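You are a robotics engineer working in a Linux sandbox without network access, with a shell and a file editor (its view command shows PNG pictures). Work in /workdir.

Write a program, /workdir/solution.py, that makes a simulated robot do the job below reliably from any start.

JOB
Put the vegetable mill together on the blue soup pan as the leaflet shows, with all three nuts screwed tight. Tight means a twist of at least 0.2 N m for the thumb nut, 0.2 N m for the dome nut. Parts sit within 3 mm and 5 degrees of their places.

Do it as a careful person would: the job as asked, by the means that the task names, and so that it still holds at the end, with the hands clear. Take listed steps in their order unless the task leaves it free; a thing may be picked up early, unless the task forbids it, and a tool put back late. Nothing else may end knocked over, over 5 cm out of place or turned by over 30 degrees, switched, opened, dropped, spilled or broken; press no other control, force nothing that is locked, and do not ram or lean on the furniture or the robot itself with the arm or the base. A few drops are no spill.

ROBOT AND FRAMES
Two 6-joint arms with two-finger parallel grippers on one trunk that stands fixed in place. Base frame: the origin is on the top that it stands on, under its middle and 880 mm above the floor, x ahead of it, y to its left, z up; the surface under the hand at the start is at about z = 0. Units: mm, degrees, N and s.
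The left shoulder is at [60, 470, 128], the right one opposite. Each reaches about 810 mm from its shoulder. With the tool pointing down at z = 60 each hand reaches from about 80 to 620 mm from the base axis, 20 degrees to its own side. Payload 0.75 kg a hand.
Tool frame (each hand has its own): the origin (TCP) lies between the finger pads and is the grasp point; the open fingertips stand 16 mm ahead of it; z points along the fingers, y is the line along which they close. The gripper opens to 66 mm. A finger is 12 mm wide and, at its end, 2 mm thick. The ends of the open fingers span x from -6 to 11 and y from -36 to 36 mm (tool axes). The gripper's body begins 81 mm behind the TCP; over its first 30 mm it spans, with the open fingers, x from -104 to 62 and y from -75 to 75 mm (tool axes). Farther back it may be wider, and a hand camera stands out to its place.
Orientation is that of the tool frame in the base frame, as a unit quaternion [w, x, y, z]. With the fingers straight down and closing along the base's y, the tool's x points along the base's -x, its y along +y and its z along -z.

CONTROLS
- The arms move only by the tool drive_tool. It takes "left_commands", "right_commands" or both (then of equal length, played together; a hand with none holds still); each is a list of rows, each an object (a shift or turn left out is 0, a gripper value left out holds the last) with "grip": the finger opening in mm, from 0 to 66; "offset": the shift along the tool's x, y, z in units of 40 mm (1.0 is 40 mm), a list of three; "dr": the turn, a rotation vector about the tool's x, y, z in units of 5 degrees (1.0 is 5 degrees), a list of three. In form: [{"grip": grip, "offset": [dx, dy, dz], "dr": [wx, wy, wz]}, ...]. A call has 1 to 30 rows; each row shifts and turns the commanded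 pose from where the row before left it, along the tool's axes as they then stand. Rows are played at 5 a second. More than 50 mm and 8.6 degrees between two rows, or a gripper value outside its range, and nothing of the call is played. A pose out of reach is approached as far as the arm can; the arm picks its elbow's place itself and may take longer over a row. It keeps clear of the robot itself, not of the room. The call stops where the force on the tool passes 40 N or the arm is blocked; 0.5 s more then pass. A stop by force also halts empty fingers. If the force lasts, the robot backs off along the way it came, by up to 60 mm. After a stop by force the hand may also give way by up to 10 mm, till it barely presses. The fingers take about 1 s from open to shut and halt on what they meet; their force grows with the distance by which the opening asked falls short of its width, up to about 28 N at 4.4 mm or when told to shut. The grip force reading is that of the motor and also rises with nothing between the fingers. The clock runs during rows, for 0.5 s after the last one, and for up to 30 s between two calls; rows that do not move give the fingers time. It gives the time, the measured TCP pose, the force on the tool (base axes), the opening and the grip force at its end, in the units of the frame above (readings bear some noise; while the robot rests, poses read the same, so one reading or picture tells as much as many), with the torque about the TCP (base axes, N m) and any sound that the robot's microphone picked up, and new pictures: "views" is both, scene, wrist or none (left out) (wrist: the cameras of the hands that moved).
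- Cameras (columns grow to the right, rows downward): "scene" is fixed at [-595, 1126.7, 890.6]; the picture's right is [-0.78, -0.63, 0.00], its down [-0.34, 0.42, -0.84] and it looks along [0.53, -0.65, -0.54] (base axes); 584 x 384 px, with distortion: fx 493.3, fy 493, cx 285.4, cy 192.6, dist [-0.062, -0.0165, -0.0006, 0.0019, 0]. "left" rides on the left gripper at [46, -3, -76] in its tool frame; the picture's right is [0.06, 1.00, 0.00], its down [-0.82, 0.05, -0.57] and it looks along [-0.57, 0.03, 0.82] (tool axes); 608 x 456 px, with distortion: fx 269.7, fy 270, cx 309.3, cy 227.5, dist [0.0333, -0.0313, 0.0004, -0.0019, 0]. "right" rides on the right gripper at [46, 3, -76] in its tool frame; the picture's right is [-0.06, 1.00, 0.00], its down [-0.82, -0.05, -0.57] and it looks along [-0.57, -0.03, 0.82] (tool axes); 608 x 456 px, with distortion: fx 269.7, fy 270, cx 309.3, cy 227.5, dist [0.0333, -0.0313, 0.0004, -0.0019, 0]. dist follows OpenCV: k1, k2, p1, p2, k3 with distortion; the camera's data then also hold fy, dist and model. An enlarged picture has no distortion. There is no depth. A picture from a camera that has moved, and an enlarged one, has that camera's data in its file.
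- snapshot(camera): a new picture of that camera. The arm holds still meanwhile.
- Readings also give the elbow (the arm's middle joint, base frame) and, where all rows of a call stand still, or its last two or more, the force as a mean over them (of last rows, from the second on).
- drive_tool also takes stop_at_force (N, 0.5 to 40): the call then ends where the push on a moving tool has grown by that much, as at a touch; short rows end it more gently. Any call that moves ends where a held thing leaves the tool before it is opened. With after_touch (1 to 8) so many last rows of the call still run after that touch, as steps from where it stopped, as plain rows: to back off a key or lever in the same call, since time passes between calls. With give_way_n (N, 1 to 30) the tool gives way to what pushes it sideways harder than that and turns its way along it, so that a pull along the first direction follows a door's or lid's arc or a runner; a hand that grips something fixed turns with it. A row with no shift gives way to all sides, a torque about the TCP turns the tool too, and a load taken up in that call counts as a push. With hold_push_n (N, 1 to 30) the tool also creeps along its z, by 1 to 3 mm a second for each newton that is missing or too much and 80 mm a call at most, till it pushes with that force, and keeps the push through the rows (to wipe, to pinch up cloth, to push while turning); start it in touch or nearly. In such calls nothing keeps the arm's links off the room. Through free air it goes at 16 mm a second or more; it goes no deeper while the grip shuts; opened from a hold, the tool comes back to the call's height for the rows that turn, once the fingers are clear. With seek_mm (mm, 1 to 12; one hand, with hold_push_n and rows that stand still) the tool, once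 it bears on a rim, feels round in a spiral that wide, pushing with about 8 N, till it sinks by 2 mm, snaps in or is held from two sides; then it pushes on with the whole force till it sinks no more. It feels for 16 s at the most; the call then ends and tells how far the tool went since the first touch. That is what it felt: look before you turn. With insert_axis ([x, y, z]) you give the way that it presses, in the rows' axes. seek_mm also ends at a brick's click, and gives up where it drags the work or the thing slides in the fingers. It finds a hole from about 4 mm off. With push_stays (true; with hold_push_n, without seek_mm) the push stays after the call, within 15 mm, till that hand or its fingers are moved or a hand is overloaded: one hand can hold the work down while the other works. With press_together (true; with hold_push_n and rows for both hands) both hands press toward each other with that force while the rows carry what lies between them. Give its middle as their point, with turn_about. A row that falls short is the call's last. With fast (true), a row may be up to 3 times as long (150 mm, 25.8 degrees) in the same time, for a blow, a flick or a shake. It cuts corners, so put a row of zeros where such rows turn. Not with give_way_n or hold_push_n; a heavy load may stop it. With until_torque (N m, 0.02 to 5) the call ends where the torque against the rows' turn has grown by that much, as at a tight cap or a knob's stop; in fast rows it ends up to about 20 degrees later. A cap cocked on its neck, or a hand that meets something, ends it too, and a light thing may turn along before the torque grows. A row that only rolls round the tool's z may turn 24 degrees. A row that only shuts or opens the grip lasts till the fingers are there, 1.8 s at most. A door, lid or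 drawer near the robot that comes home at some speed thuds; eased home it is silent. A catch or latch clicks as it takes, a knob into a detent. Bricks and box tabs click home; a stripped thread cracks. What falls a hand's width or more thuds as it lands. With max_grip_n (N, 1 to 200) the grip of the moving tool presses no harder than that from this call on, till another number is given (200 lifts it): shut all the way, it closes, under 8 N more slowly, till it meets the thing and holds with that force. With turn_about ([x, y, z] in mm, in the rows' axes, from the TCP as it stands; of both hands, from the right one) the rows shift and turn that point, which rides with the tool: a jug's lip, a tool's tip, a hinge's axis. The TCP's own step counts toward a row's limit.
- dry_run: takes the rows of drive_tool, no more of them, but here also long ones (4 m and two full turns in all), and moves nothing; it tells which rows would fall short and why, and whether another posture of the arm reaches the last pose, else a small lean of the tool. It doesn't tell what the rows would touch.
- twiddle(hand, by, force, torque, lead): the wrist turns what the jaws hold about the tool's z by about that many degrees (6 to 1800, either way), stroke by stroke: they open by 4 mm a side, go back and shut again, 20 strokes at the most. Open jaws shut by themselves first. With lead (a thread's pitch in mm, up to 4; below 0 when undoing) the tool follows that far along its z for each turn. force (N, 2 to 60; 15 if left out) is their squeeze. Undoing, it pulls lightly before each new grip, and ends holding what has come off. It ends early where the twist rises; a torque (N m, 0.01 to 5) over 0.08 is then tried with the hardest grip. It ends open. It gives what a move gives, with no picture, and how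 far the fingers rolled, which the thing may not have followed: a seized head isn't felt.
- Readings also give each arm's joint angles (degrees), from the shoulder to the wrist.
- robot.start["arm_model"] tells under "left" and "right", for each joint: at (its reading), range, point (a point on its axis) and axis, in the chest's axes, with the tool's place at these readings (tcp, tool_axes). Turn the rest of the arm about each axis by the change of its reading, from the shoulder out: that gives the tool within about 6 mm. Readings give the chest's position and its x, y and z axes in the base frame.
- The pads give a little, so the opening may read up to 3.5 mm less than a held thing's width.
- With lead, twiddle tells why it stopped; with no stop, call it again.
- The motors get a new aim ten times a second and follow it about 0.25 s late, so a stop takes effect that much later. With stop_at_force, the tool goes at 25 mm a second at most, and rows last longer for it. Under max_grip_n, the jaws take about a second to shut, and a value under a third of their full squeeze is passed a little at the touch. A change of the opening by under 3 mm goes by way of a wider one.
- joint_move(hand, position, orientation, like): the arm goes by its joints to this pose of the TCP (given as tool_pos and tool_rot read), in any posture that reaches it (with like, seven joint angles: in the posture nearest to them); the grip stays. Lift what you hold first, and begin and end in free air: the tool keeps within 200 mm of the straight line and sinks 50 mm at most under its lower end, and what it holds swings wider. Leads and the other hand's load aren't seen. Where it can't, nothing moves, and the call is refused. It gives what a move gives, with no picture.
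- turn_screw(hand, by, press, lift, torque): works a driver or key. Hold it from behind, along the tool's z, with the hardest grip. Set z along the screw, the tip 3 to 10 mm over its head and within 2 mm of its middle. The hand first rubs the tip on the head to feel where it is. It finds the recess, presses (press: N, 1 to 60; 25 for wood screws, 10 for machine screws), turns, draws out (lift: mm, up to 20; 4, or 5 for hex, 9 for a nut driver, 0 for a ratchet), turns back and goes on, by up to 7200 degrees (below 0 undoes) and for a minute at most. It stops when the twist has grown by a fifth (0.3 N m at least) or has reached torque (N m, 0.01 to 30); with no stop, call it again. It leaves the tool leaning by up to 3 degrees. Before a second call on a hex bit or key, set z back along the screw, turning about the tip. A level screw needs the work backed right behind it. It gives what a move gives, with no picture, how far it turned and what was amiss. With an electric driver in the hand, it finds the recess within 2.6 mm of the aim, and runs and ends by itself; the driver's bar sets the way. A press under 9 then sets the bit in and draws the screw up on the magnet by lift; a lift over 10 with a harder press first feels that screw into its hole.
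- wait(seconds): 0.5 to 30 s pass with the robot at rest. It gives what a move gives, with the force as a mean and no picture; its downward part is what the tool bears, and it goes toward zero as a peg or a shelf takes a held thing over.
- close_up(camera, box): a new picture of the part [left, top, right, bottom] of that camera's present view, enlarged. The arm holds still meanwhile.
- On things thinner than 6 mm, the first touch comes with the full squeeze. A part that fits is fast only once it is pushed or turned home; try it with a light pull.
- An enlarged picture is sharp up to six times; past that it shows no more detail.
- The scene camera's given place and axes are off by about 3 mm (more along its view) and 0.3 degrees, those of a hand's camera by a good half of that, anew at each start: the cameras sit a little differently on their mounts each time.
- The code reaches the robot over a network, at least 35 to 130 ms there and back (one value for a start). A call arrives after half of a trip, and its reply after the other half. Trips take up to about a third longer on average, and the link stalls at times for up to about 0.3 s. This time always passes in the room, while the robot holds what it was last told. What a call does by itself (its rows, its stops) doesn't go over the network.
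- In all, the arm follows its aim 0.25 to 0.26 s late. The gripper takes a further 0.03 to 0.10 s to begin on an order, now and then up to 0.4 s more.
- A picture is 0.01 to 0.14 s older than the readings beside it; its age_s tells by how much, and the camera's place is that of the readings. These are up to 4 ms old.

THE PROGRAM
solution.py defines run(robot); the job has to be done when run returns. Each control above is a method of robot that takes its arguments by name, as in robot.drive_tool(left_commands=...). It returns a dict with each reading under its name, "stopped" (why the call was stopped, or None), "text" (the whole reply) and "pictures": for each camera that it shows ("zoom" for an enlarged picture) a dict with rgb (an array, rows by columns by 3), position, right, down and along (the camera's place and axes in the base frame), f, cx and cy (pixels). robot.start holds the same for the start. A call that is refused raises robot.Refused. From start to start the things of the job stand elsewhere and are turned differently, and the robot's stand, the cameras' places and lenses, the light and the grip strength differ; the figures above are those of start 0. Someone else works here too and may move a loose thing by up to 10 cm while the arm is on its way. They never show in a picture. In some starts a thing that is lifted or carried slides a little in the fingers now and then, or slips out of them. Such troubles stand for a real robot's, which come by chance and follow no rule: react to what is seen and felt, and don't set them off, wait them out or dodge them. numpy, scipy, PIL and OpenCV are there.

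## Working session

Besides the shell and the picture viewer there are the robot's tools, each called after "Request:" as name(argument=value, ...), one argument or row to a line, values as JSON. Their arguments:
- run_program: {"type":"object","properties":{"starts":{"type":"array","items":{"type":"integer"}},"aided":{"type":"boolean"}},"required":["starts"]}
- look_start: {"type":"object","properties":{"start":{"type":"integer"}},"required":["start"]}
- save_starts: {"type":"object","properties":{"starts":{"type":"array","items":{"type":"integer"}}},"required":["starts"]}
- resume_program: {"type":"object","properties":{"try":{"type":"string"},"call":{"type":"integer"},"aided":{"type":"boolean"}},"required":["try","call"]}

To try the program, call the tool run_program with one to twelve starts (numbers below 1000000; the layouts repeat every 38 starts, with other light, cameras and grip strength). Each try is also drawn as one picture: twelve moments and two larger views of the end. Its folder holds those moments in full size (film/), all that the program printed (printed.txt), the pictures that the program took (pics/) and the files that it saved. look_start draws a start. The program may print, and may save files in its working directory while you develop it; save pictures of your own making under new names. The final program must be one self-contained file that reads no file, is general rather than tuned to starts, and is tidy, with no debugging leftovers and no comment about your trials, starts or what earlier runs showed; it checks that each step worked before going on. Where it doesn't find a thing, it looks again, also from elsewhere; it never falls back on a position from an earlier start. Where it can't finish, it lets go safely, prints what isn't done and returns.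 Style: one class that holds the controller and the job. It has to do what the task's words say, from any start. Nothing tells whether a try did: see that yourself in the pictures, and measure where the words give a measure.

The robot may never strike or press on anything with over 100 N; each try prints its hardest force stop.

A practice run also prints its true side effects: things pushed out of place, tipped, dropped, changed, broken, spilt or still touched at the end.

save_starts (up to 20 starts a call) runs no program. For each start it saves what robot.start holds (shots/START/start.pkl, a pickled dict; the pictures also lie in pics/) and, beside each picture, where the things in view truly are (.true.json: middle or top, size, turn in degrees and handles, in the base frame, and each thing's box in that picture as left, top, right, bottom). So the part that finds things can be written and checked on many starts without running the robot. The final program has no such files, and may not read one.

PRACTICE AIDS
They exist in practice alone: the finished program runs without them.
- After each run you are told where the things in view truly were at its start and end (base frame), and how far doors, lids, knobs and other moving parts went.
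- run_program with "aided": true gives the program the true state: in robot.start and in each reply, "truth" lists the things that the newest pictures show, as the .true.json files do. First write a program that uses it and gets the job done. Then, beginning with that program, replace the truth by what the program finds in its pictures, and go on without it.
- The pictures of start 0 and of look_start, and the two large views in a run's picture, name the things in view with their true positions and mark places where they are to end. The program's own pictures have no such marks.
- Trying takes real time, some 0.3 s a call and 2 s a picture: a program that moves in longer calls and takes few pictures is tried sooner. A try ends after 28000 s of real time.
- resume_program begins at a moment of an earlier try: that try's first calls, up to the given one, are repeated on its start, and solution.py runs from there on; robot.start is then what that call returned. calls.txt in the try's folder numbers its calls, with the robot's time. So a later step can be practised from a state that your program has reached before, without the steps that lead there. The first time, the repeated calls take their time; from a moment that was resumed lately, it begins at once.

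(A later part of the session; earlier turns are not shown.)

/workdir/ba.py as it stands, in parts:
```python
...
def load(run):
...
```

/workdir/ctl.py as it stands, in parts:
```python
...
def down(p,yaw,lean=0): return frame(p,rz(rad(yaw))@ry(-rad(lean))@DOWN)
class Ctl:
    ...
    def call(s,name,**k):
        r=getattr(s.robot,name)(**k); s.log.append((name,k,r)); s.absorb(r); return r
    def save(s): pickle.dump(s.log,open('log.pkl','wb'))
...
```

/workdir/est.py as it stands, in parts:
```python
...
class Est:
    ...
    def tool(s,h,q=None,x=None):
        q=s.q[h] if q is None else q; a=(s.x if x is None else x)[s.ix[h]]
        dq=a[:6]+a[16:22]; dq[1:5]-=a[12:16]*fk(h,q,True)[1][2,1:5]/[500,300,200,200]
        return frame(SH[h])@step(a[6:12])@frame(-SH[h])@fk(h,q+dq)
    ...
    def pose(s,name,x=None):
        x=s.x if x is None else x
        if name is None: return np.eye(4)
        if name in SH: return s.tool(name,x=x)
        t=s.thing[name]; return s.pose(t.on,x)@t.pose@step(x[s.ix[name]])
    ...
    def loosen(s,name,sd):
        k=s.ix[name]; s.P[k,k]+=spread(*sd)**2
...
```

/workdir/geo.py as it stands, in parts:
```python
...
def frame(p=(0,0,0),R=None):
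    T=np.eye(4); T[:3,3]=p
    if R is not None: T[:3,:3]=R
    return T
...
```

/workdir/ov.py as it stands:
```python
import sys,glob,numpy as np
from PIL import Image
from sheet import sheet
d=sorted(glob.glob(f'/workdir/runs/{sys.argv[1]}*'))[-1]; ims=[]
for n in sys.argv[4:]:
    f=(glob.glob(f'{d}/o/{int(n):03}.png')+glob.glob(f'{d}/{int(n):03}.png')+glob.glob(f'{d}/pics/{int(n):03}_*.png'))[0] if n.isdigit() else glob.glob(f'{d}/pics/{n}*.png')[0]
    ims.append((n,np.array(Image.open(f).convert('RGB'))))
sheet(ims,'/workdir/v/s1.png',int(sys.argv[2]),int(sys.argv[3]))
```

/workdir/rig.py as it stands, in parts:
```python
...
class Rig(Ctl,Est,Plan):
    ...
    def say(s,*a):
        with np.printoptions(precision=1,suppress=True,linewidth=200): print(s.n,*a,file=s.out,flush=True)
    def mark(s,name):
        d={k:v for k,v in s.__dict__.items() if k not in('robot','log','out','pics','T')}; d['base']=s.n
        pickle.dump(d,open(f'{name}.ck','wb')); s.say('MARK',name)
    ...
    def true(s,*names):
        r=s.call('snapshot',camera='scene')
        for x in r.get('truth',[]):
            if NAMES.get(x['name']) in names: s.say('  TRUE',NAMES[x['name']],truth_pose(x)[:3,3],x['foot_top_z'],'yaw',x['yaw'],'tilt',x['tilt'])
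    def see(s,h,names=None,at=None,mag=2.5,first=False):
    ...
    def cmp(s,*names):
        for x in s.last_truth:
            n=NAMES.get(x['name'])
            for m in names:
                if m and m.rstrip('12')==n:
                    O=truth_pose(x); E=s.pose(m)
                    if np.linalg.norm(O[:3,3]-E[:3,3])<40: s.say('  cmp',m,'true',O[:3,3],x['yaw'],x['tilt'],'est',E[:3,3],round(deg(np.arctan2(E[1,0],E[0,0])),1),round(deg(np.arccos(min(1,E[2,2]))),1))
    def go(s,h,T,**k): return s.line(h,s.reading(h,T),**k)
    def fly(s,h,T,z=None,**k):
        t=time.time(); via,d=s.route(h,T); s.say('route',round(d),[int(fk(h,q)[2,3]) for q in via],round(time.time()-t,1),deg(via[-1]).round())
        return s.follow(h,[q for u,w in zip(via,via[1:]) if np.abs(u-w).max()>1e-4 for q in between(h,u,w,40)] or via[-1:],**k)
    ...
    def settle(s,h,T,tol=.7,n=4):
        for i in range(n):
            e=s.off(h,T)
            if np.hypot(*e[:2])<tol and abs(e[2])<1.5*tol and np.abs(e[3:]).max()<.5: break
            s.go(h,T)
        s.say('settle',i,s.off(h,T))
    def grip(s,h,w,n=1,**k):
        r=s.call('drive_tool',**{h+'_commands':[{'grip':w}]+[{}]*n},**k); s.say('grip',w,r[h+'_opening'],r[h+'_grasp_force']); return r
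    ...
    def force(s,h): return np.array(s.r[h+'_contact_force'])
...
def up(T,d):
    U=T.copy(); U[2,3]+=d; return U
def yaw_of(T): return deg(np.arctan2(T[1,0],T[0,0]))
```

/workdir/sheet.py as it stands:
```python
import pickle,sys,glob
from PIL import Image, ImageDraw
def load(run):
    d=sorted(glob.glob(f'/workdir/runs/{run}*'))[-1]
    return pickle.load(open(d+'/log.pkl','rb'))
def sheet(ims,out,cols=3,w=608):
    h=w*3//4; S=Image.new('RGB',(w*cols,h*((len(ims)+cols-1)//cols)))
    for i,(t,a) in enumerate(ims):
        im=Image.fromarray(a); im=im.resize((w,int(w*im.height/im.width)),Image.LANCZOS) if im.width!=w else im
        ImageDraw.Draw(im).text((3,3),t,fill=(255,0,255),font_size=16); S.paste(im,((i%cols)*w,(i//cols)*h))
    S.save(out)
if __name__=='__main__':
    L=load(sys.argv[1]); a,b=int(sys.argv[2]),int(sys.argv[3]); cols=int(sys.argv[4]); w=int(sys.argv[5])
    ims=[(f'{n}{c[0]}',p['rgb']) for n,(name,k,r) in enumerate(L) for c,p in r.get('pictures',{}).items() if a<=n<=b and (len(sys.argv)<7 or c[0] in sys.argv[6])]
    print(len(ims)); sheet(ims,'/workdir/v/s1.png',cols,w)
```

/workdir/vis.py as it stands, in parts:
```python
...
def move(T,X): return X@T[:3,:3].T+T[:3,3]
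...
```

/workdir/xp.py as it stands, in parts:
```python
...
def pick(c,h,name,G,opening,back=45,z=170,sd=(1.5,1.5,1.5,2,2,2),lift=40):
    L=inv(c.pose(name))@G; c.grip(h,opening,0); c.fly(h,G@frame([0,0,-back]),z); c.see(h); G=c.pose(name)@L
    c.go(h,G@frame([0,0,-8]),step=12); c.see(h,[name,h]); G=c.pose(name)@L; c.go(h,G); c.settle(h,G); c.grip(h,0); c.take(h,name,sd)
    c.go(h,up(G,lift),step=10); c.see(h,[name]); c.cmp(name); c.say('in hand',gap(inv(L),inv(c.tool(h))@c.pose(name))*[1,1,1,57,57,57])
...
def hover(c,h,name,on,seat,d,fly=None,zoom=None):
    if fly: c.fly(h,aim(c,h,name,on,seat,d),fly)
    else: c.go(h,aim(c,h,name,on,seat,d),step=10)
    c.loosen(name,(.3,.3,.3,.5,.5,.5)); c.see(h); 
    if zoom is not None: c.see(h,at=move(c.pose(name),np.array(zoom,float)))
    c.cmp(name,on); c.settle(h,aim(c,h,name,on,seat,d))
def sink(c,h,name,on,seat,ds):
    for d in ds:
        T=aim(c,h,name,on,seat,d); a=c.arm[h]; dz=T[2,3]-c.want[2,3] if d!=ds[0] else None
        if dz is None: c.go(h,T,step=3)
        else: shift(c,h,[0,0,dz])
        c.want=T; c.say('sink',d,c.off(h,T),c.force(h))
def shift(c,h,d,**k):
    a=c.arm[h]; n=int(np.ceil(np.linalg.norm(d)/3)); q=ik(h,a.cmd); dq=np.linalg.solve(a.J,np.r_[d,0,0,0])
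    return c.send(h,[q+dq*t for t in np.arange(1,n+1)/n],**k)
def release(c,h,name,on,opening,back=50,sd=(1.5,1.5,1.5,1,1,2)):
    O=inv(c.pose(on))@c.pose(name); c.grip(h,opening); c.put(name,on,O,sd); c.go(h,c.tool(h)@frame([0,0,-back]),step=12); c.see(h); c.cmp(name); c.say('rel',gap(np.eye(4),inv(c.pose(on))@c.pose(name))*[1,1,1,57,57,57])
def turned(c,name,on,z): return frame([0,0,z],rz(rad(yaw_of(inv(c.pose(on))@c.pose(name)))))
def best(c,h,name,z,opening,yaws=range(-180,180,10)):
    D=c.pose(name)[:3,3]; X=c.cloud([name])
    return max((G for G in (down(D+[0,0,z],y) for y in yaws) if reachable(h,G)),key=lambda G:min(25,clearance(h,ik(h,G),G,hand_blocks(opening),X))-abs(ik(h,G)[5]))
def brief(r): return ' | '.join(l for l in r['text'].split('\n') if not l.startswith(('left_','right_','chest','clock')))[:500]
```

```bash
cd /workdir; python3 -c "
import pickle
L=pickle.load(open('runs/022_start0/log.pkl','rb'))
for n,k,r in L:
    if n=='twiddle': print(k); print(r['text']); print([x for x in r.keys()])
" | cut -c1-250 | head -64; python3 ov.py 022 2 608 339 340
```

```text
{'hand': 'left', 'by': 720, 'lead': 1.25, 'torque': 0.3}
clock: 490.8
left_tool_pos: [366.6, 330.8, 179.8]
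left_tool_rot: [-0.013, 1.0, -0.011, 0.007]
left_contact_force: [1.4, 0.3, 0.8]
left_mean force: [0.72, -0.82, 1.12]
left_torque: [0.08, 0.22, 0.0]
left_opening: 65.6
left_grasp_force: 0.1
left_joint angles: [25.4, -3.6, 0.0, 103.5, -1.7, 80.0, -155.6]
left_elbow: [97.1, 451.9, 431.1]
right_tool_pos: [253.4, -209.1, 270.7]
right_tool_rot: [0.016, -0.022, 1.0, -0.008]
right_contact_force: [-0.5, -0.2, -0.7]
right_mean force: [0.18, -0.17, -0.67]
right_torque: [0.08, -0.02, 0.02]
right_opening: 43.5
right_grasp_force: 0.1
right_joint angles: [54.7, -6.4, 0.0, 89.2, -2.0, 96.9, 52.0]
right_elbow: [75.0, -449.0, 433.1]
chest position: [0.1, 0.1, 127.9]
chest axes: [[1.0, 0.0, 0.0], [0.0, 1.0, 0.0], [0.0, 0.0, 1.0]]
fingers rolled: 510.0
strokes: 4
['stopped', 'text', 'clock', 'left_tool_pos', 'left_tool_rot', 'left_contact_force', 'left_mean force', 'left_torque', 'left_opening', 'left_grasp_force', 'left_joint angles', 'left_elbow', 'right_tool_pos', 'right_tool_rot', 'right_contact_force', '
{'hand': 'left', 'by': 720, 'lead': 1.25, 'torque': 0.3}
clock: 554.9
left_tool_pos: [365.3, 330.5, 179.4]
left_tool_rot: [-0.013, 1.0, 0.005, 0.006]
left_contact_force: [0.6, 0.4, -0.5]
left_mean force: [1.15, -0.23, 0.21]
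left_torque: [0.01, 0.07, 0.02]
left_opening: 58.5
left_grasp_force: 0.0
left_joint angles: [25.5, -3.7, 0.0, 103.7, -1.7, 80.0, -153.7]
left_elbow: [96.0, 452.9, 431.1]
right_tool_pos: [252.6, -209.1, 271.2]
right_tool_rot: [0.016, -0.022, 1.0, -0.008]
right_contact_force: [-0.1, 0.1, 0.0]
right_mean force: [0.02, 0.08, -0.18]
right_torque: [0.01, -0.02, 0.01]
right_opening: 43.5
right_grasp_force: 0.1
right_joint angles: [54.8, -6.4, 0.0, 89.2, -2.0, 97.0, 52.0]
right_elbow: [75.0, -449.0, 433.1]
chest position: [0.1, 0.1, 127.9]
chest axes: [[1.0, 0.0, 0.0], [0.0, 1.0, 0.0], [0.0, 0.0, 1.0]]
fingers rolled: 720.0
strokes: 5
['stopped', 'text', 'clock', 'left_tool_pos', 'left_tool_rot', 'left_contact_force', 'left_mean force', 'left_torque', 'left_opening', 'left_grasp_force', 'left_joint angles', 'left_elbow', 'right_tool_pos', 'right_tool_rot', 'right_contact_force', '
{'hand': 'left', 'by': 720, 'lead': 1.25, 'torque': 0.3}
clock: 609.4
left_tool_pos: [365.1, 330.5, 180.1]
left_tool_rot: [-0.012, 1.0, 0.026, 0.005]
left_contact_force: [-1.3, -0.2, -1.1]
left_mean force: [-0.91, 1.17, -0.98]
left_torque: [-0.06, -0.14, 0.01]
left_opening: 38.4
left_grasp_force: 0.1
left_joint angles: [25.5, -3.7, 0.0, 103.6, -1.6, 80.2, -151.3]
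left_elbow: [96.0, 452.9, 431.1]
right_tool_pos: [252.6, -209.1, 271.3]
right_tool_rot: [0.016, -0.022, 1.0, -0.008]
right_contact_force: [0.5, 0.5, 0.1]
```

View /workdir/v/s1.png

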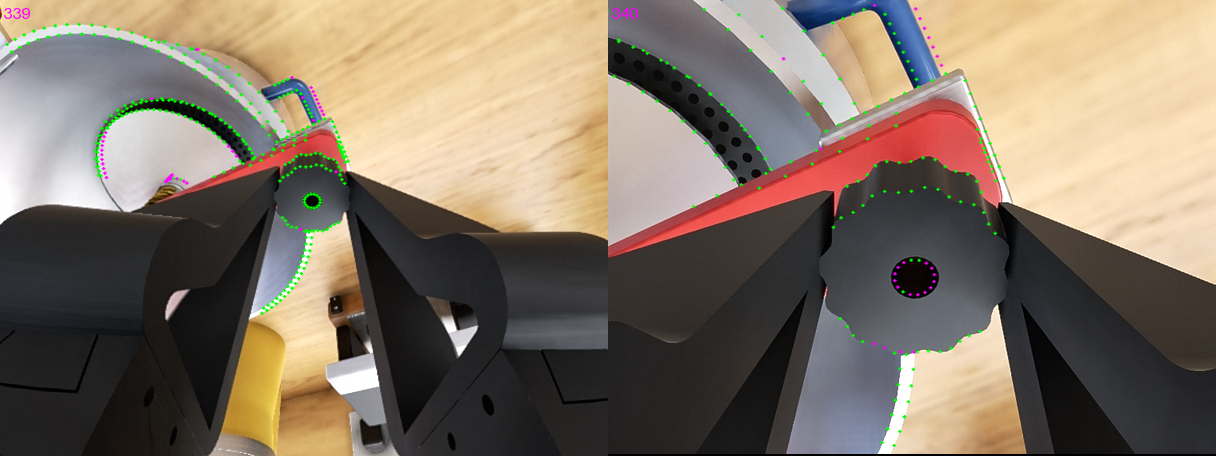

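```bash
cd /workdir; cp runs/022_start0/n0.ck ck/n0.pkl; cat >> xp.py <<'E'
def roll(c,h,to,step=22,grip=None,**k):
    a=c.arm[h]; q=ik(h,a.cmd); d=rad(to)-q[5]; n=int(np.ceil(abs(d)/rad(step))); rows=[{'dr':[0,0,float(deg(d/n)/5)]} for i in range(n)]
    r=c.call('drive_tool',**{h+'_commands':rows},**k)
    q[5]=a.q[5] if r['stopped'] else rad(to); a.cmd=fk(h,q); return r
def tq(c,h): return float(np.array(c.r[h+'_torque'])@c.arm[h].read[:3,2])
E
cat > solution.py <<'E'
import sys; sys.path.insert(0,'/workdir')
from xp import *
def run(robot):
    c=Rig(robot,'n0')
    try: job(c)
    finally: c.save()
def job(c):
    h='left'; n='nut1'; seat=frame([-108,0,94])@turned(c,n,'bowl',0)
    sink(c,h,n,'bowl',seat,(3,0,-3,-6,-8)); c.true('nut')
    for i in range(14):
        r=roll(c,h,160,until_torque=.1); c.say('stroke',i,brief(r),c.tool(h)[:3,3],deg(c.q[h][5]),'tq %.3f'%tq(c,h),c.force(h),r['clock']); c.true('nut','bowl')
        if r['stopped']: break
        c.grip(h,36,0); roll(c,h,-160); shift(c,h,[0,0,-.9]); c.grip(h,0,0)
    c.mark('n1')
    for i in range(12):
        r=roll(c,h,deg(ik(h,c.arm[h].cmd)[5])+3); c.say('more',i,c.tool(h)[:3,3],deg(c.q[h][5]),'tq %.3f'%tq(c,h),c.force(h)); c.true('nut','bowl')
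        if abs(tq(c,h))>.4: break
E
```

```text
(no output)
```

Request:
resume_program(
  try="022_start0",
  call=342,
  aided=true,
)

```text
start 0: the program ran to its end; ended at 509 s after 68 calls; force stops 0; side effects: mill bar is still touched; mill nut0 is still touched; picture: runs/023_start0/film.png
truly, at the start (base frame, mm): enamel soup pan middle [360.0, 220.0, 43.0], turned -90.0 degrees; mill bowl middle [313.0, 549.0, 47.0], turned -154.0 degrees; sieve disc middle [288.0, 20.0, 18.0], turned 90.0 degrees; mill paddle middle [432.0, 20.0, 62.0], turned 90.0 degrees; mill spring middle [475.0, -138.0, 29.0], turned 90.0 degrees; cross bar middle [360.0, -83.0, 25.0], turned 0.0 degrees; mill crank middle [88.0, -71.0, 25.0], turned -55.0 degrees; thumb nut middle [428.0, -138.0, 17.0], turned 90.0 degrees; thumb nut middle [380.0, -138.0, 17.0], turned 90.0 degrees; dome nut middle [242.0, -132.0, 19.0], turned -36.0 degrees; mill parts board middle [360.0, -38.0, 13.0], turned -90.0 degrees; switch middle [552.0, -232.0, 22.0], turned to -7.0 degrees (shut -7.0, open 7.0); vegetable mill leaflet middle [322.0, -421.0, 133.0], turned -96.0 degrees; lid middle [669.0, -220.0, 120.0], turned to -0.0 degrees (shut 0.0, open 88.0); switch middle [614.0, 242.0, 20.0], turned to -7.0 degrees (shut -7.0, open 7.0); reamer middle [670.0, 40.0, 171.0], turned to 0.0 degrees (shut 0.0, open 90.0)
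truly, at the end (base frame, mm): enamel soup pan middle [360.0, 220.0, 43.0], turned -90.0 degrees; mill bowl middle [316.0, 221.0, 120.0], turned -93.0 degrees; sieve disc middle [360.0, 219.0, 85.0], turned 89.0 degrees; mill paddle middle [360.0, 219.0, 131.0], turned 57.0 degrees; mill spring middle [359.0, 219.0, 126.0], turned 113.0 degrees; cross bar middle [360.0, 218.0, 151.0], turned 87.0 degrees; mill crank middle [88.0, -71.0, 25.0], turned -55.0 degrees; thumb nut middle [365.0, 327.0, 163.0], turned -137.0 degrees; thumb nut middle [191.0, 0.0, 8.0], turned 20.0 degrees; dome nut middle [133.0, 40.0, 10.0], turned -15.0 degrees; vegetable mill leaflet middle [330.0, -424.0, 133.0], turned -98.0 degrees; switch middle [614.0, 242.0, 20.0], turned to -7.0 degrees (shut -7.0, open 7.0); raclette pan middle [644.0, 314.0, 47.0], turned -90.0 degrees; mill parts board middle [360.0, -38.0, 13.0], turned -90.0 degrees; raclette pan middle [644.0, 426.0, 47.0], turned -90.0 degrees; raclette grill middle [690.0, 370.0, 59.0], turned -90.0 degrees
truly, parts that move: switch turns from -7 (shut) to 7 (open) degrees: -7 at the start, -7 to -7 on the way, -7 at the end; lid turns from 0 (shut) to 88 (open) degrees: -0 at the start, -0 to -0 on the way, -0 at the end; switch turns from -7 (shut) to 7 (open) degrees: -7 at the start, -7 to -7 on the way, -7 at the end; reamer turns from 0 (shut) to 90 (open) degrees: 0 at the start, 0 to 0 on the way, 0 at the end; third upper bench drawer from the left slides from 0 (shut) to 405 (open) mm: 0 at the start, 0 to 0 on the way, 0 at the end; third lower bench drawer from the left slides from 0 (shut) to 405 (open) mm: -0 at the start, -0 to -0 on the way, -0 at the end; second upper bench drawer from the left slides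 from 0 (shut) to 405 (open) mm: 0 at the start, 0 to 0 on the way, 0 at the end; switch turns from -7 (shut) to 7 (open) degrees: -7 at the start, -7 to -7 on the way, -7 at the end
```

```bash
cd /workdir; grep -v "191\.\|grip 36" runs/023_start0/out.txt | cut -c1-220
```

```text
343 sink 3 [ 0.3 -1.   0.6 -0.1  0.   0.2] [0.6 0.  4.2]
344 sink 0 [ 0.2 -0.7  0.9 -0.1 -0.1  0.2] [ 0.8 -0.6  3.5]
345 sink -3 [ 0.1 -0.6  0.3  0.  -0.1  0.2] [ 2.5 -0.8  3.6]
346 sink -6 [-0.8 -0.5 -0.3 -0.1  0.1  0.2] [1.6 0.5 4.5]
347 sink -8 [-0.8 -0.5  1.6  0.  -0.1  0.2] [-0.4  1.2 14.4]
348   TRUE nut [363. 327. 161.] [161.0, 177.0] yaw 40.0 tilt 0
349 stroke 0 left joints allow a turn about the tool's z of: [10.0, -330.0] [363.9 326.5 181.5] 159.16305171605293 tq -0.033 [ 1.7  0.4 10.4] 433.9
350   TRUE bowl [361.3 218.5  73. ] [73.0, 167.0] yaw -92.0 tilt 0
350   TRUE nut [365. 326. 161.] [161.0, 177.0] yaw -115.0 tilt 0
354 grip 0 24.1 28.4
355 stroke 1 left joints allow a turn about the tool's z of: [10.0, -330.0] [364.2 326.6 176.8] 159.4786150342657 tq -0.008 [ 0.8 -0.6  4.5] 445.3
356   TRUE bowl [360.3 218.5  73. ] [73.0, 167.0] yaw -92.0 tilt 0
356   TRUE nut [364. 326. 160.] [160.0, 176.0] yaw -74.0 tilt 0
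360 grip 0 24.5 28.0
361 stroke 2 left joints allow a turn about the tool's z of: [10.0, -330.0] [363.9 326.3 175.3] 159.40647224716685 tq -0.058 [ 2.9 -0.8  3.8] 455.8
362   TRUE bowl [360.3 218.5  73. ] [73.0, 167.0] yaw -92.0 tilt 0
362   TRUE nut [364. 326. 159.] [159.0, 175.0] yaw -30.0 tilt 0
366 grip 0 24.7 27.7
367 stroke 3 left joints allow a turn about the tool's z of: [10.0, -330.0] [363.6 326.2 173.9] 159.25066146982533 tq -0.021 [ 1.4  0.3 -0.2] 466.3
368   TRUE bowl [360.3 218.5  73. ] [73.0, 167.0] yaw -92.0 tilt 0
368   TRUE nut [363. 326. 158.] [158.0, 174.0] yaw 12.0 tilt 0
372 grip 0 25.0 28.1
373 stroke 4 left joints allow a turn about the tool's z of: [10.0, -330.0] [363.4 326.4 172.4] 159.18292625550998 tq -0.054 [-2.6  2.3 -0.1] 476.3
374   TRUE bowl [360.3 218.5  73. ] [73.0, 167.0] yaw -92.0 tilt 0
374   TRUE nut [363. 327. 157.] [157.0, 173.0] yaw 53.0 tilt 0
378 grip 0 25.3 28.2
379 stroke 5 left joints allow a turn about the tool's z of: [10.0, -330.0] [364.1 326.6 171.4] 159.37125376639278 tq 0.006 [ 5.5 -2.6  3.4] 487.6
380   TRUE bowl [360.3 218.5  73. ] [73.0, 167.0] yaw -92.0 tilt 0
380   TRUE nut [363. 327. 156.] [156.0, 172.0] yaw 95.0 tilt 0
384 grip 0 25.7 27.9
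385 stroke 6 left joints allow a turn about the tool's z of: [130.0, -210.0] | stopped in row 10 (left hand): the torque grew by the amount asked; the commanded pose is now the measured one [364.4 328.  170.8] 40.2618348
386   TRUE bowl [360.2 218.7  73. ] [73.0, 167.0] yaw -93.0 tilt 0
386   TRUE nut [365. 326. 156.] [156.0, 172.0] yaw -102.0 tilt 0
386 MARK n1
387 more 0 [364.4 328.  170.8] 42.21482015669767 tq -0.048 [ 3.2 -0.1  4.5]
388   TRUE bowl [360.2 218.7  73. ] [73.0, 167.0] yaw -93.0 tilt 0
388   TRUE nut [365. 326. 156.] [156.0, 172.0] yaw -104.0 tilt 0
389 more 1 [364.5 328.  170.8] 45.09060937581331 tq -0.065 [ 2.7 -1.6  2.9]
390   TRUE bowl [360.2 218.7  73. ] [73.0, 167.0] yaw -93.0 tilt 0
390   TRUE nut [365. 326. 156.] [156.0, 172.0] yaw -107.0 tilt 0
391 more 2 [364.5 328.1 170.8] 48.35254430887506 tq -0.041 [ 0.5 -0.6  0.2]
392   TRUE bowl [360.2 218.7  73. ] [73.0, 167.0] yaw -93.0 tilt 0
392   TRUE nut [365. 326. 156.] [156.0, 172.0] yaw -110.0 tilt 0
393 more 3 [364.6 328.1 170.8] 51.203019044015896 tq -0.075 [ 1.1 -0.4  2.6]
394   TRUE bowl [360.2 218.7  73. ] [73.0, 167.0] yaw -93.0 tilt 0
394   TRUE nut [365. 326. 156.] [156.0, 172.0] yaw -113.0 tilt 0
395 more 4 [364.7 328.1 170.7] 53.96246314853171 tq -0.089 [ 2.4 -0.6  4.8]
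396   TRUE bowl [360.2 218.7  73. ] [73.0, 167.0] yaw -93.0 tilt 0
396   TRUE nut [365. 326. 156.] [156.0, 172.0] yaw -116.0 tilt 0
397 more 5 [364.7 328.2 170.8] 57.197702636759274 tq -0.089 [ 0.  -0.2 -0.9]
398   TRUE bowl [360.2 218.7  73. ] [73.0, 167.0] yaw -93.0 tilt 0
398   TRUE nut [365. 326. 156.] [156.0, 172.0] yaw -119.0 tilt 0
399 more 6 [364.7 328.3 170.8] 59.85373194814217 tq -0.103 [-1.7  1.6 -2.9]
400   TRUE bowl [360.2 218.7  73. ] [73.0, 167.0] yaw -93.0 tilt 0
400   TRUE nut [365. 326. 156.] [156.0, 172.0] yaw -122.0 tilt 0
401 more 7 [364.7 328.3 170.8] 63.15133433851272 tq -0.063 [ 1.3 -1.4  0.4]
402   TRUE bowl [360.2 218.7  73. ] [73.0, 167.0] yaw -93.0 tilt 0
402   TRUE nut [365. 327. 156.] [156.0, 172.0] yaw -125.0 tilt 0
403 more 8 [364.7 328.3 170.8] 66.21156410324991 tq -0.068 [ 0.6 -1.4 -0.8]
404   TRUE bowl [360.2 218.7  73. ] [73.0, 167.0] yaw -93.0 tilt 0
404   TRUE nut [365. 327. 156.] [156.0, 172.0] yaw -128.0 tilt 0
405 more 9 [364.7 328.3 170.8] 69.15833902675907 tq -0.028 [ 0.9  0.6 -2. ]
406   TRUE bowl [360.2 218.7  73. ] [73.0, 167.0] yaw -93.0 tilt 0
406   TRUE nut [365. 327. 156.] [156.0, 172.0] yaw -131.0 tilt 0
407 more 10 [364.7 328.4 170.8] 72.30928545059615 tq -0.116 [ 4.1 -1.9  0.8]
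408   TRUE bowl [360.2 218.7  73. ] [73.0, 167.0] yaw -93.0 tilt 0
408   TRUE nut [365. 327. 155.] [155.0, 172.0] yaw -134.0 tilt 0
409 more 11 [364.7 328.4 170.8] 75.214204531407 tq -0.097 [ 3.  -0.8  0.4]
410   TRUE bowl [360.2 218.7  73. ] [73.0, 167.0] yaw -93.0 tilt 0
410   TRUE nut [365. 327. 155.] [155.0, 171.0] yaw -137.0 tilt 0
```

```bash
cd /workdir; cp runs/023_start0/n1.ck ck/n1.pkl; cat > solution.py <<'E'
import sys; sys.path.insert(0,'/workdir')
from xp import *
def run(robot):
    c=Rig(robot,'n1')
    try: job(c)
    finally: c.save()
def job(c):
    h='left'; n='nut1'; a=c.arm[h]; a.cmd=a.read.copy(); a.lag=np.clip(a.felt,-BAND,BAND)
    c.grip(h,36,0); roll(c,h,-160); c.say(c.tool(h)[:3,3]); T=c.tool(h); T[:3,3]=[364.5,326.5,176]; c.go(h,T); c.settle(h,T); c.grip(h,0,0)
    r=roll(c,h,160,step=8,until_torque=.1); c.say('stroke',brief(r),c.tool(h)[:3,3],deg(c.q[h][5]),'tq %.3f'%tq(c,h),c.force(h),r['clock']); c.true('nut','bowl')
    c.mark('n2')
    for i in range(16):
        r=roll(c,h,deg(ik(h,c.arm[h].cmd)[5])+4); c.say('more',i,c.tool(h)[:3,3],'%.1f %.1f'%(deg(ik(h,a.cmd)[5]),deg(c.q[h][5])),'tq %.3f'%tq(c,h),c.force(h)); c.true('nut','bowl')
        if abs(tq(c,h))>.6: break
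E
```

```text
(no output)
```

Request:
resume_program(
  try="023_start0",
  call=386,
  aided=true,
)

```text
start 0: the program crashed; ended at 507 s after 9 calls; force stops 0; side effects: mill nut0 is still touched; picture: runs/024_start0/film.png
truly, at the start (base frame, mm): enamel soup pan middle [360.0, 220.0, 43.0], turned -90.0 degrees; mill bowl middle [313.0, 549.0, 47.0], turned -154.0 degrees; sieve disc middle [288.0, 20.0, 18.0], turned 90.0 degrees; mill paddle middle [432.0, 20.0, 62.0], turned 90.0 degrees; mill spring middle [475.0, -138.0, 29.0], turned 90.0 degrees; cross bar middle [360.0, -83.0, 25.0], turned 0.0 degrees; mill crank middle [88.0, -71.0, 25.0], turned -55.0 degrees; thumb nut middle [428.0, -138.0, 17.0], turned 90.0 degrees; thumb nut middle [380.0, -138.0, 17.0], turned 90.0 degrees; dome nut middle [242.0, -132.0, 19.0], turned -36.0 degrees; mill parts board middle [360.0, -38.0, 13.0], turned -90.0 degrees; switch middle [552.0, -232.0, 22.0], turned to -7.0 degrees (shut -7.0, open 7.0); vegetable mill leaflet middle [322.0, -421.0, 133.0], turned -96.0 degrees; lid middle [669.0, -220.0, 120.0], turned to -0.0 degrees (shut 0.0, open 88.0); switch middle [614.0, 242.0, 20.0], turned to -7.0 degrees (shut -7.0, open 7.0); reamer middle [670.0, 40.0, 171.0], turned to 0.0 degrees (shut 0.0, open 90.0)
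truly, at the end (base frame, mm): enamel soup pan middle [360.0, 220.0, 43.0], turned -90.0 degrees; mill bowl middle [317.0, 221.0, 120.0], turned -93.0 degrees; sieve disc middle [360.0, 218.0, 85.0], turned 88.0 degrees; mill paddle middle [361.0, 219.0, 131.0], turned 56.0 degrees; mill spring middle [360.0, 219.0, 126.0], turned 112.0 degrees; cross bar middle [361.0, 219.0, 151.0], turned 87.0 degrees; mill crank middle [88.0, -71.0, 25.0], turned -55.0 degrees; thumb nut middle [367.0, 326.0, 164.0], turned -104.0 degrees; thumb nut middle [191.0, 0.0, 8.0], turned 20.0 degrees; dome nut middle [133.0, 40.0, 10.0], turned -15.0 degrees; vegetable mill leaflet middle [330.0, -424.0, 133.0], turned -98.0 degrees; switch middle [614.0, 242.0, 20.0], turned to -7.0 degrees (shut -7.0, open 7.0); raclette pan middle [644.0, 314.0, 47.0], turned -90.0 degrees; mill parts board middle [360.0, -38.0, 13.0], turned -90.0 degrees; raclette pan middle [644.0, 426.0, 47.0], turned -90.0 degrees; raclette grill middle [690.0, 370.0, 59.0], turned -90.0 degrees
truly, parts that move: switch turns from -7 (shut) to 7 (open) degrees: -7 at the start, -7 to -7 on the way, -7 at the end; lid turns from 0 (shut) to 88 (open) degrees: -0 at the start, -0 to -0 on the way, -0 at the end; switch turns from -7 (shut) to 7 (open) degrees: -7 at the start, -7 to -7 on the way, -7 at the end; reamer turns from 0 (shut) to 90 (open) degrees: 0 at the start, 0 to 0 on the way, 0 at the end; switch turns from -7 (shut) to 7 (open) degrees: -7 at the start, -7 to -7 on the way, -7 at the end
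Traceback (most recent call last):
  File "solution.py", line 5, in run
    try: job(c)
         ~~~^^^
  File "solution.py", line 10, in job
    r=roll(c,h,160,step=8,until_torque=.1); c.say('stroke',brief(r),c.tool(h)[:3,3],deg(c.q[h][5]),'tq %.3f'%tq(c,h),c.force(h),r['clock']); c.true('nut','bowl')
  File "/workdir/xp.py", line 34, in roll
    r=c.call('drive_tool',**{h+'_commands':rows},**k)
  File "/workdir/ctl.py", line 28, in call
    r=getattr(s.robot,name)(**k); s.log.append((name,k,r)); s.absorb(r); return r
Refused: the rows must be a list of 1 to 30 entries
```

```bash
cd /workdir; grep -v "191\.\|grip 36" runs/024_start0/out.txt | cut -c1-320 | sed 's/TRUE//; s/\[73.0, 167.0\]//; s/tilt 0//' | tr -s ' ' | awk '/more|stroke/{printf "\n"}{printf "%s ",$0}'
```

```text
388 [364.3 328.4 170.9] 393 settle 3 [ 0.1 -0.1 0.4 -0.2 0.1 -0. ] 394 grip 0 25.0 28.2 
```

```bash
cd /workdir; sed -i 's/step=8,/step=11.5,/' solution.py; cat >> xp.py <<'E'
def tidy(): pass
E
cat > rep.sh <<'E'
#!/bin/bash
d=$(ls -d /workdir/runs/* | tail -1); echo $d
grep -v "191\.\|grip 36" $d/out.txt | cut -c1-320 | sed 's/TRUE//; s/\[73.0, 167.0\]//; s/tilt 0//' | tr -s ' ' | awk '/^[0-9]+ [a-zA-Z]/&&!/^[0-9]+ (bowl|nut|dome|crank|paddle|cmp)/{printf "\n"}{printf "%s ",$0}'
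E
chmod +x rep.sh
```

```text
(no output)
```

Request:
resume_program(
  try="023_start0",
  call=386,
  aided=true,
)

```text
start 0: the program ran to its end; ended at 520 s after 28 calls; force stops 0; side effects: mill nut0 is still touched; picture: runs/025_start0/film.png
truly, at the start (base frame, mm): enamel soup pan middle [360.0, 220.0, 43.0], turned -90.0 degrees; mill bowl middle [313.0, 549.0, 47.0], turned -154.0 degrees; sieve disc middle [288.0, 20.0, 18.0], turned 90.0 degrees; mill paddle middle [432.0, 20.0, 62.0], turned 90.0 degrees; mill spring middle [475.0, -138.0, 29.0], turned 90.0 degrees; cross bar middle [360.0, -83.0, 25.0], turned 0.0 degrees; mill crank middle [88.0, -71.0, 25.0], turned -55.0 degrees; thumb nut middle [428.0, -138.0, 17.0], turned 90.0 degrees; thumb nut middle [380.0, -138.0, 17.0], turned 90.0 degrees; dome nut middle [242.0, -132.0, 19.0], turned -36.0 degrees; mill parts board middle [360.0, -38.0, 13.0], turned -90.0 degrees; switch middle [552.0, -232.0, 22.0], turned to -7.0 degrees (shut -7.0, open 7.0); vegetable mill leaflet middle [322.0, -421.0, 133.0], turned -96.0 degrees; lid middle [669.0, -220.0, 120.0], turned to -0.0 degrees (shut 0.0, open 88.0); switch middle [614.0, 242.0, 20.0], turned to -7.0 degrees (shut -7.0, open 7.0); reamer middle [670.0, 40.0, 171.0], turned to 0.0 degrees (shut 0.0, open 90.0)
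truly, at the end (base frame, mm): enamel soup pan middle [360.0, 220.0, 43.0], turned -90.0 degrees; mill bowl middle [315.0, 224.0, 121.0], turned -95.0 degrees; sieve disc middle [358.0, 220.0, 86.0], turned 87.0 degrees; mill paddle middle [358.0, 220.0, 132.0], turned 54.0 degrees; mill spring middle [358.0, 221.0, 127.0], turned 111.0 degrees; cross bar middle [359.0, 220.0, 152.0], turned 85.0 degrees; mill crank middle [88.0, -71.0, 25.0], turned -55.0 degrees; thumb nut middle [367.0, 328.0, 164.0], turned -2.0 degrees; thumb nut middle [191.0, 0.0, 8.0], turned 20.0 degrees; dome nut middle [133.0, 40.0, 10.0], turned -15.0 degrees; vegetable mill leaflet middle [330.0, -424.0, 133.0], turned -98.0 degrees; switch middle [614.0, 242.0, 20.0], turned to -7.0 degrees (shut -7.0, open 7.0); raclette pan middle [644.0, 314.0, 47.0], turned -90.0 degrees; mill parts board middle [360.0, -38.0, 13.0], turned -90.0 degrees; raclette pan middle [644.0, 426.0, 47.0], turned -90.0 degrees; raclette grill middle [690.0, 370.0, 59.0], turned -90.0 degrees
truly, parts that move: switch turns from -7 (shut) to 7 (open) degrees: -7 at the start, -7 to -7 on the way, -7 at the end; lid turns from 0 (shut) to 88 (open) degrees: -0 at the start, -0 to -0 on the way, -0 at the end; switch turns from -7 (shut) to 7 (open) degrees: -7 at the start, -7 to -7 on the way, -7 at the end; reamer turns from 0 (shut) to 90 (open) degrees: 0 at the start, 0 to 0 on the way, 0 at the end; switch turns from -7 (shut) to 7 (open) degrees: -7 at the start, -7 to -7 on the way, -7 at the end
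```

```bash
cd /workdir; ./rep.sh
```

```text
/workdir/runs/025_start0
388 [364.2 328.2 170.9] 
393 settle 3 [ 0.5 0.5 -0.1 -0.1 0.2 -0.1] 
394 grip 0 25.2 27.9 
395 stroke left joints allow a turn about the tool's z of: [110.0, -230.0] | stopped in row 21 (left hand): the torque grew by the amount asked; the commanded pose is now the measured one [365.3 326.3 178. ] 60.47709512682536 tq 0.182 [ 1.4 -0.5 0.5] 511.6 396 bowl [359.2 220.7 73. ] [73.0, 169.0] yaw -93.0 tilt 1 396 nut [365. 328. 157.] [157.0, 173.0] yaw 29.0 tilt 1 
396 MARK n2 
397 more 0 [365.2 326.3 177.8] 64.5 62.0 tq -0.228 [ 5.3 -1.6 1. ] 398 bowl [359.2 220.7 73. ] [73.0, 169.0] yaw -93.0  398 nut [365. 328. 156.] [156.0, 173.0] yaw 27.0  
399 more 1 [365.1 326.3 177.7] 68.5 66.2 tq -0.301 [0.7 0.2 0.5] 400 bowl [359.2 220.7 73. ] [73.0, 169.0] yaw -93.0  400 nut [365. 328. 156.] [156.0, 173.0] yaw 23.0  
401 more 2 [365.5 326.2 177.6] 72.5 70.0 tq -0.329 [ 4.3 -1.9 0.3] 402 bowl [359.2 220.9 72. ] [72.0, 169.0] yaw -94.0  402 nut [366. 328. 156.] [156.0, 173.0] yaw 20.0  
403 more 3 [365.4 326.2 177.6] 76.5 73.6 tq -0.308 [-0.3 -0.4 0.6] 404 bowl [359.2 220.9 72. ] [72.0, 169.0] yaw -94.0  404 nut [366. 328. 156.] [156.0, 173.0] yaw 16.0  
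405 more 4 [365.4 326.2 177.7] 80.5 77.7 tq -0.430 [-2.4 0.7 0. ] 406 bowl [359.2 220.9 72. ] [72.0, 169.0] yaw -94.0  406 nut [366. 328. 156.] [156.0, 173.0] yaw 12.0  
407 more 5 [365.5 326.1 177.8] 84.5 81.3 tq -0.472 [ 0. -1.2 0.1] 408 bowl [359.2 220.9 72. ] [72.0, 169.0] yaw -94.0 tilt 1 408 nut [366. 328. 156.] [156.0, 173.0] yaw 8.0  
409 more 6 [365.5 326. 177.8] 88.5 85.4 tq -0.545 [ 0.8 -1.9 -0.5] 410 bowl [359.2 220.9 72. ] [72.0, 169.0] yaw -94.0 tilt 1 410 nut [366. 328. 156.] [156.0, 173.0] yaw 4.0 tilt 1 
411 more 7 [365.6 326.1 177.8] 92.5 88.7 tq -0.578 [ 2.5 -2.2 -0.2] 412 bowl [359.1 220.1 72. ] [72.0, 170.0] yaw -95.0 tilt 1 412 nut [366. 328. 156.] [156.0, 173.0] yaw 2.0 tilt 1 
413 more 8 [365.7 326.2 177.8] 96.5 92.5 tq -0.647 [ 2. -0.7 0.5] 414 bowl [359.1 220.1 71. ] [71.0, 170.0] yaw -95.0 tilt 1 414 nut [367. 328. 156.] [156.0, 173.0] yaw -2.0 tilt 1 
```

```bash
cd /workdir; cp runs/025_start0/n2.ck ck/n2.pkl; cat >> xp.py <<'E'
def stroke_in(c,h,name,on,seat,z0,z1,n,tight=.36):
    a=c.arm[h]
    for i in range(n):
        r=roll(c,h,160,step=22 if i<4 else 11.5,until_torque=.12); c.say('stroke',i,bool(r['stopped']),c.tool(h)[:3,3],deg(c.q[h][5]),'tq %.3f'%tq(c,h),c.force(h)); c.true(name.rstrip('12'),'bowl','crank')
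        if r['stopped']:
            a.cmd=a.read.copy(); a.lag=np.clip(a.felt,-BAND,BAND); break
        c.grip(h,36,0); roll(c,h,-160); T=c.tool(h); T[:3,3]=move(c.pose(on),np.array([*seat[:2,3],max(z1,z0-i*.9)])); c.settle(h,T,1); c.grip(h,0,0)
    else: return
    for i in range(12):
        r=roll(c,h,deg(ik(h,c.arm[h].cmd)[5])+4); c.say('more',i,c.tool(h)[:3,3],'%.1f %.1f'%(deg(ik(h,a.cmd)[5]),deg(c.q[h][5])),'tq %.3f'%tq(c,h),c.force(h)); c.true(name.rstrip('12'),'bowl','crank')
        if abs(tq(c,h))>tight: break
E
cat > solution.py <<'E'
import sys; sys.path.insert(0,'/workdir')
from xp import *
def run(robot):
    c=Rig(robot,'n2')
    try: job(c)
    finally: c.save()
def job(c):
    h='left'; a=c.arm[h]; a.cmd=a.read.copy(); a.lag=np.clip(a.felt,-BAND,BAND)
    roll(c,h,deg(c.q[h][5])+14); c.say(tq(c,h)); c.grip(h,40); c.put('nut1','bowl',frame([-108,0,82]),(.2,.2,.5,.2,.2,15)); c.go(h,up(c.tool(h),40)); c.loosen('bowl',(2,2,.2,.1,.1,2)); c.see(h); c.cmp('bowl')
    n='nut2'; pick(c,h,n,best(c,h,n,21,44),44); seat=frame([108,0,94])@turned(c,n,'bowl',0)@frame(R=rz(rad(-30-yaw_of(c.tool(h)[:3,:3]@DOWN))))
    hover(c,h,n,'bowl',seat,30,fly=1); hover(c,h,n,'bowl',seat,10,zoom=(0,0,0)); sink(c,h,n,'bowl',seat,(3,0,-3,-6,-8)); c.true('nut')
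    stroke_in(c,h,n,'bowl',seat,109,104,10); c.grip(h,40); c.put(n,'bowl',frame([108,0,82]),(.2,.2,.5,.2,.2,15)); c.go(h,up(c.tool(h),40)); c.loosen('bowl',(2,2,.2,.1,.1,2)); c.see(h); c.cmp('bowl')
    c.fly(h,down([200,330,260],0)); c.mark('n3'); h='right'
    n='crank'; pick(c,h,n,c.pose(n)@down([66.5,0,42],45),44); seat=frame((170,-10,0),rz(rad(-55)))
    hover(c,h,n,None,seat,12,fly=1); sink(c,h,n,None,seat,(3,0,-3)); release(c,h,n,None,44)
    c.fly(h,down([250,-250,260],0)); h='left'; c.mark('t4')
    pick(c,h,n,c.pose(n)@down([22,0,19],0),40); seat=frame([0,0,78.5],rz(rad(0)))
    hover(c,h,n,'paddle',seat,50,fly=1); hover(c,h,n,'paddle',seat,28,zoom=(0,0,0)); c.mark('c0');  sink(c,h,n,'paddle',seat,(20,14,11,8,5,2,0,-3)); c.true('crank','paddle')
E
```

```text
(no output)
```

Request:
resume_program(
  try="025_start0",
  call=396,
  aided=true,
)

```text
start 0: the program ran to its end; ended at 709 s after 155 calls; force stops 0; side effects: mill crank is still touched; picture: runs/026_start0/film.png
truly, at the start (base frame, mm): enamel soup pan middle [360.0, 220.0, 43.0], turned -90.0 degrees; mill bowl middle [313.0, 549.0, 47.0], turned -154.0 degrees; sieve disc middle [288.0, 20.0, 18.0], turned 90.0 degrees; mill paddle middle [432.0, 20.0, 62.0], turned 90.0 degrees; mill spring middle [475.0, -138.0, 29.0], turned 90.0 degrees; cross bar middle [360.0, -83.0, 25.0], turned 0.0 degrees; mill crank middle [88.0, -71.0, 25.0], turned -55.0 degrees; thumb nut middle [428.0, -138.0, 17.0], turned 90.0 degrees; thumb nut middle [380.0, -138.0, 17.0], turned 90.0 degrees; dome nut middle [242.0, -132.0, 19.0], turned -36.0 degrees; mill parts board middle [360.0, -38.0, 13.0], turned -90.0 degrees; switch middle [552.0, -232.0, 22.0], turned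 to -7.0 degrees (shut -7.0, open 7.0); vegetable mill leaflet middle [322.0, -421.0, 133.0], turned -96.0 degrees; lid middle [669.0, -220.0, 120.0], turned to -0.0 degrees (shut 0.0, open 88.0); switch middle [614.0, 242.0, 20.0], turned to -7.0 degrees (shut -7.0, open 7.0); reamer middle [670.0, 40.0, 171.0], turned to 0.0 degrees (shut 0.0, open 90.0)
truly, at the end (base frame, mm): enamel soup pan middle [360.0, 220.0, 43.0], turned -90.0 degrees; mill bowl middle [317.0, 225.0, 120.0], turned -95.0 degrees; sieve disc middle [361.0, 221.0, 85.0], turned 86.0 degrees; mill paddle middle [361.0, 221.0, 131.0], turned 54.0 degrees; mill spring middle [360.0, 222.0, 126.0], turned 111.0 degrees; cross bar middle [361.0, 222.0, 151.0], turned 85.0 degrees; mill crank middle [380.0, 249.0, 183.0], turned 55.0 degrees; thumb nut middle [371.0, 329.0, 163.0], turned 16.0 degrees; thumb nut middle [351.0, 114.0, 163.0], turned -33.0 degrees; dome nut middle [133.0, 40.0, 10.0], turned -15.0 degrees; vegetable mill leaflet middle [330.0, -424.0, 133.0], turned -98.0 degrees; switch middle [614.0, 242.0, 20.0], turned to -7.0 degrees (shut -7.0, open 7.0); raclette pan middle [644.0, 314.0, 47.0], turned -90.0 degrees; mill parts board middle [360.0, -38.0, 13.0], turned -90.0 degrees; reamer middle [670.0, 40.0, 171.0], turned to 0.0 degrees (shut 0.0, open 90.0); raclette grill middle [690.0, 370.0, 59.0], turned -90.0 degrees
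truly, parts that move: switch turns from -7 (shut) to 7 (open) degrees: -7 at the start, -7 to -7 on the way, -7 at the end; lid turns from 0 (shut) to 88 (open) degrees: -0 at the start, -0 to -0 on the way, -0 at the end; switch turns from -7 (shut) to 7 (open) degrees: -7 at the start, -7 to -7 on the way, -7 at the end; reamer turns from 0 (shut) to 90 (open) degrees: 0 at the start, 0 to 0 on the way, 0 at the end; switch turns from -7 (shut) to 7 (open) degrees: -7 at the start, -7 to -7 on the way, -7 at the end; third upper bench drawer from the left slides from 0 (shut) to 405 (open) mm: 0 at the start, 0 to 0 on the way, 0 at the end; third lower bench drawer from the left slides from 0 (shut) to 405 (open) mm: -0 at the start, -0 to -0 on the way, -0 at the end; fourth upper bench drawer from the left slides from 0 (shut) to 405 (open) mm: 0 at the start, 0 to 0 on the way, 0 at the end
```

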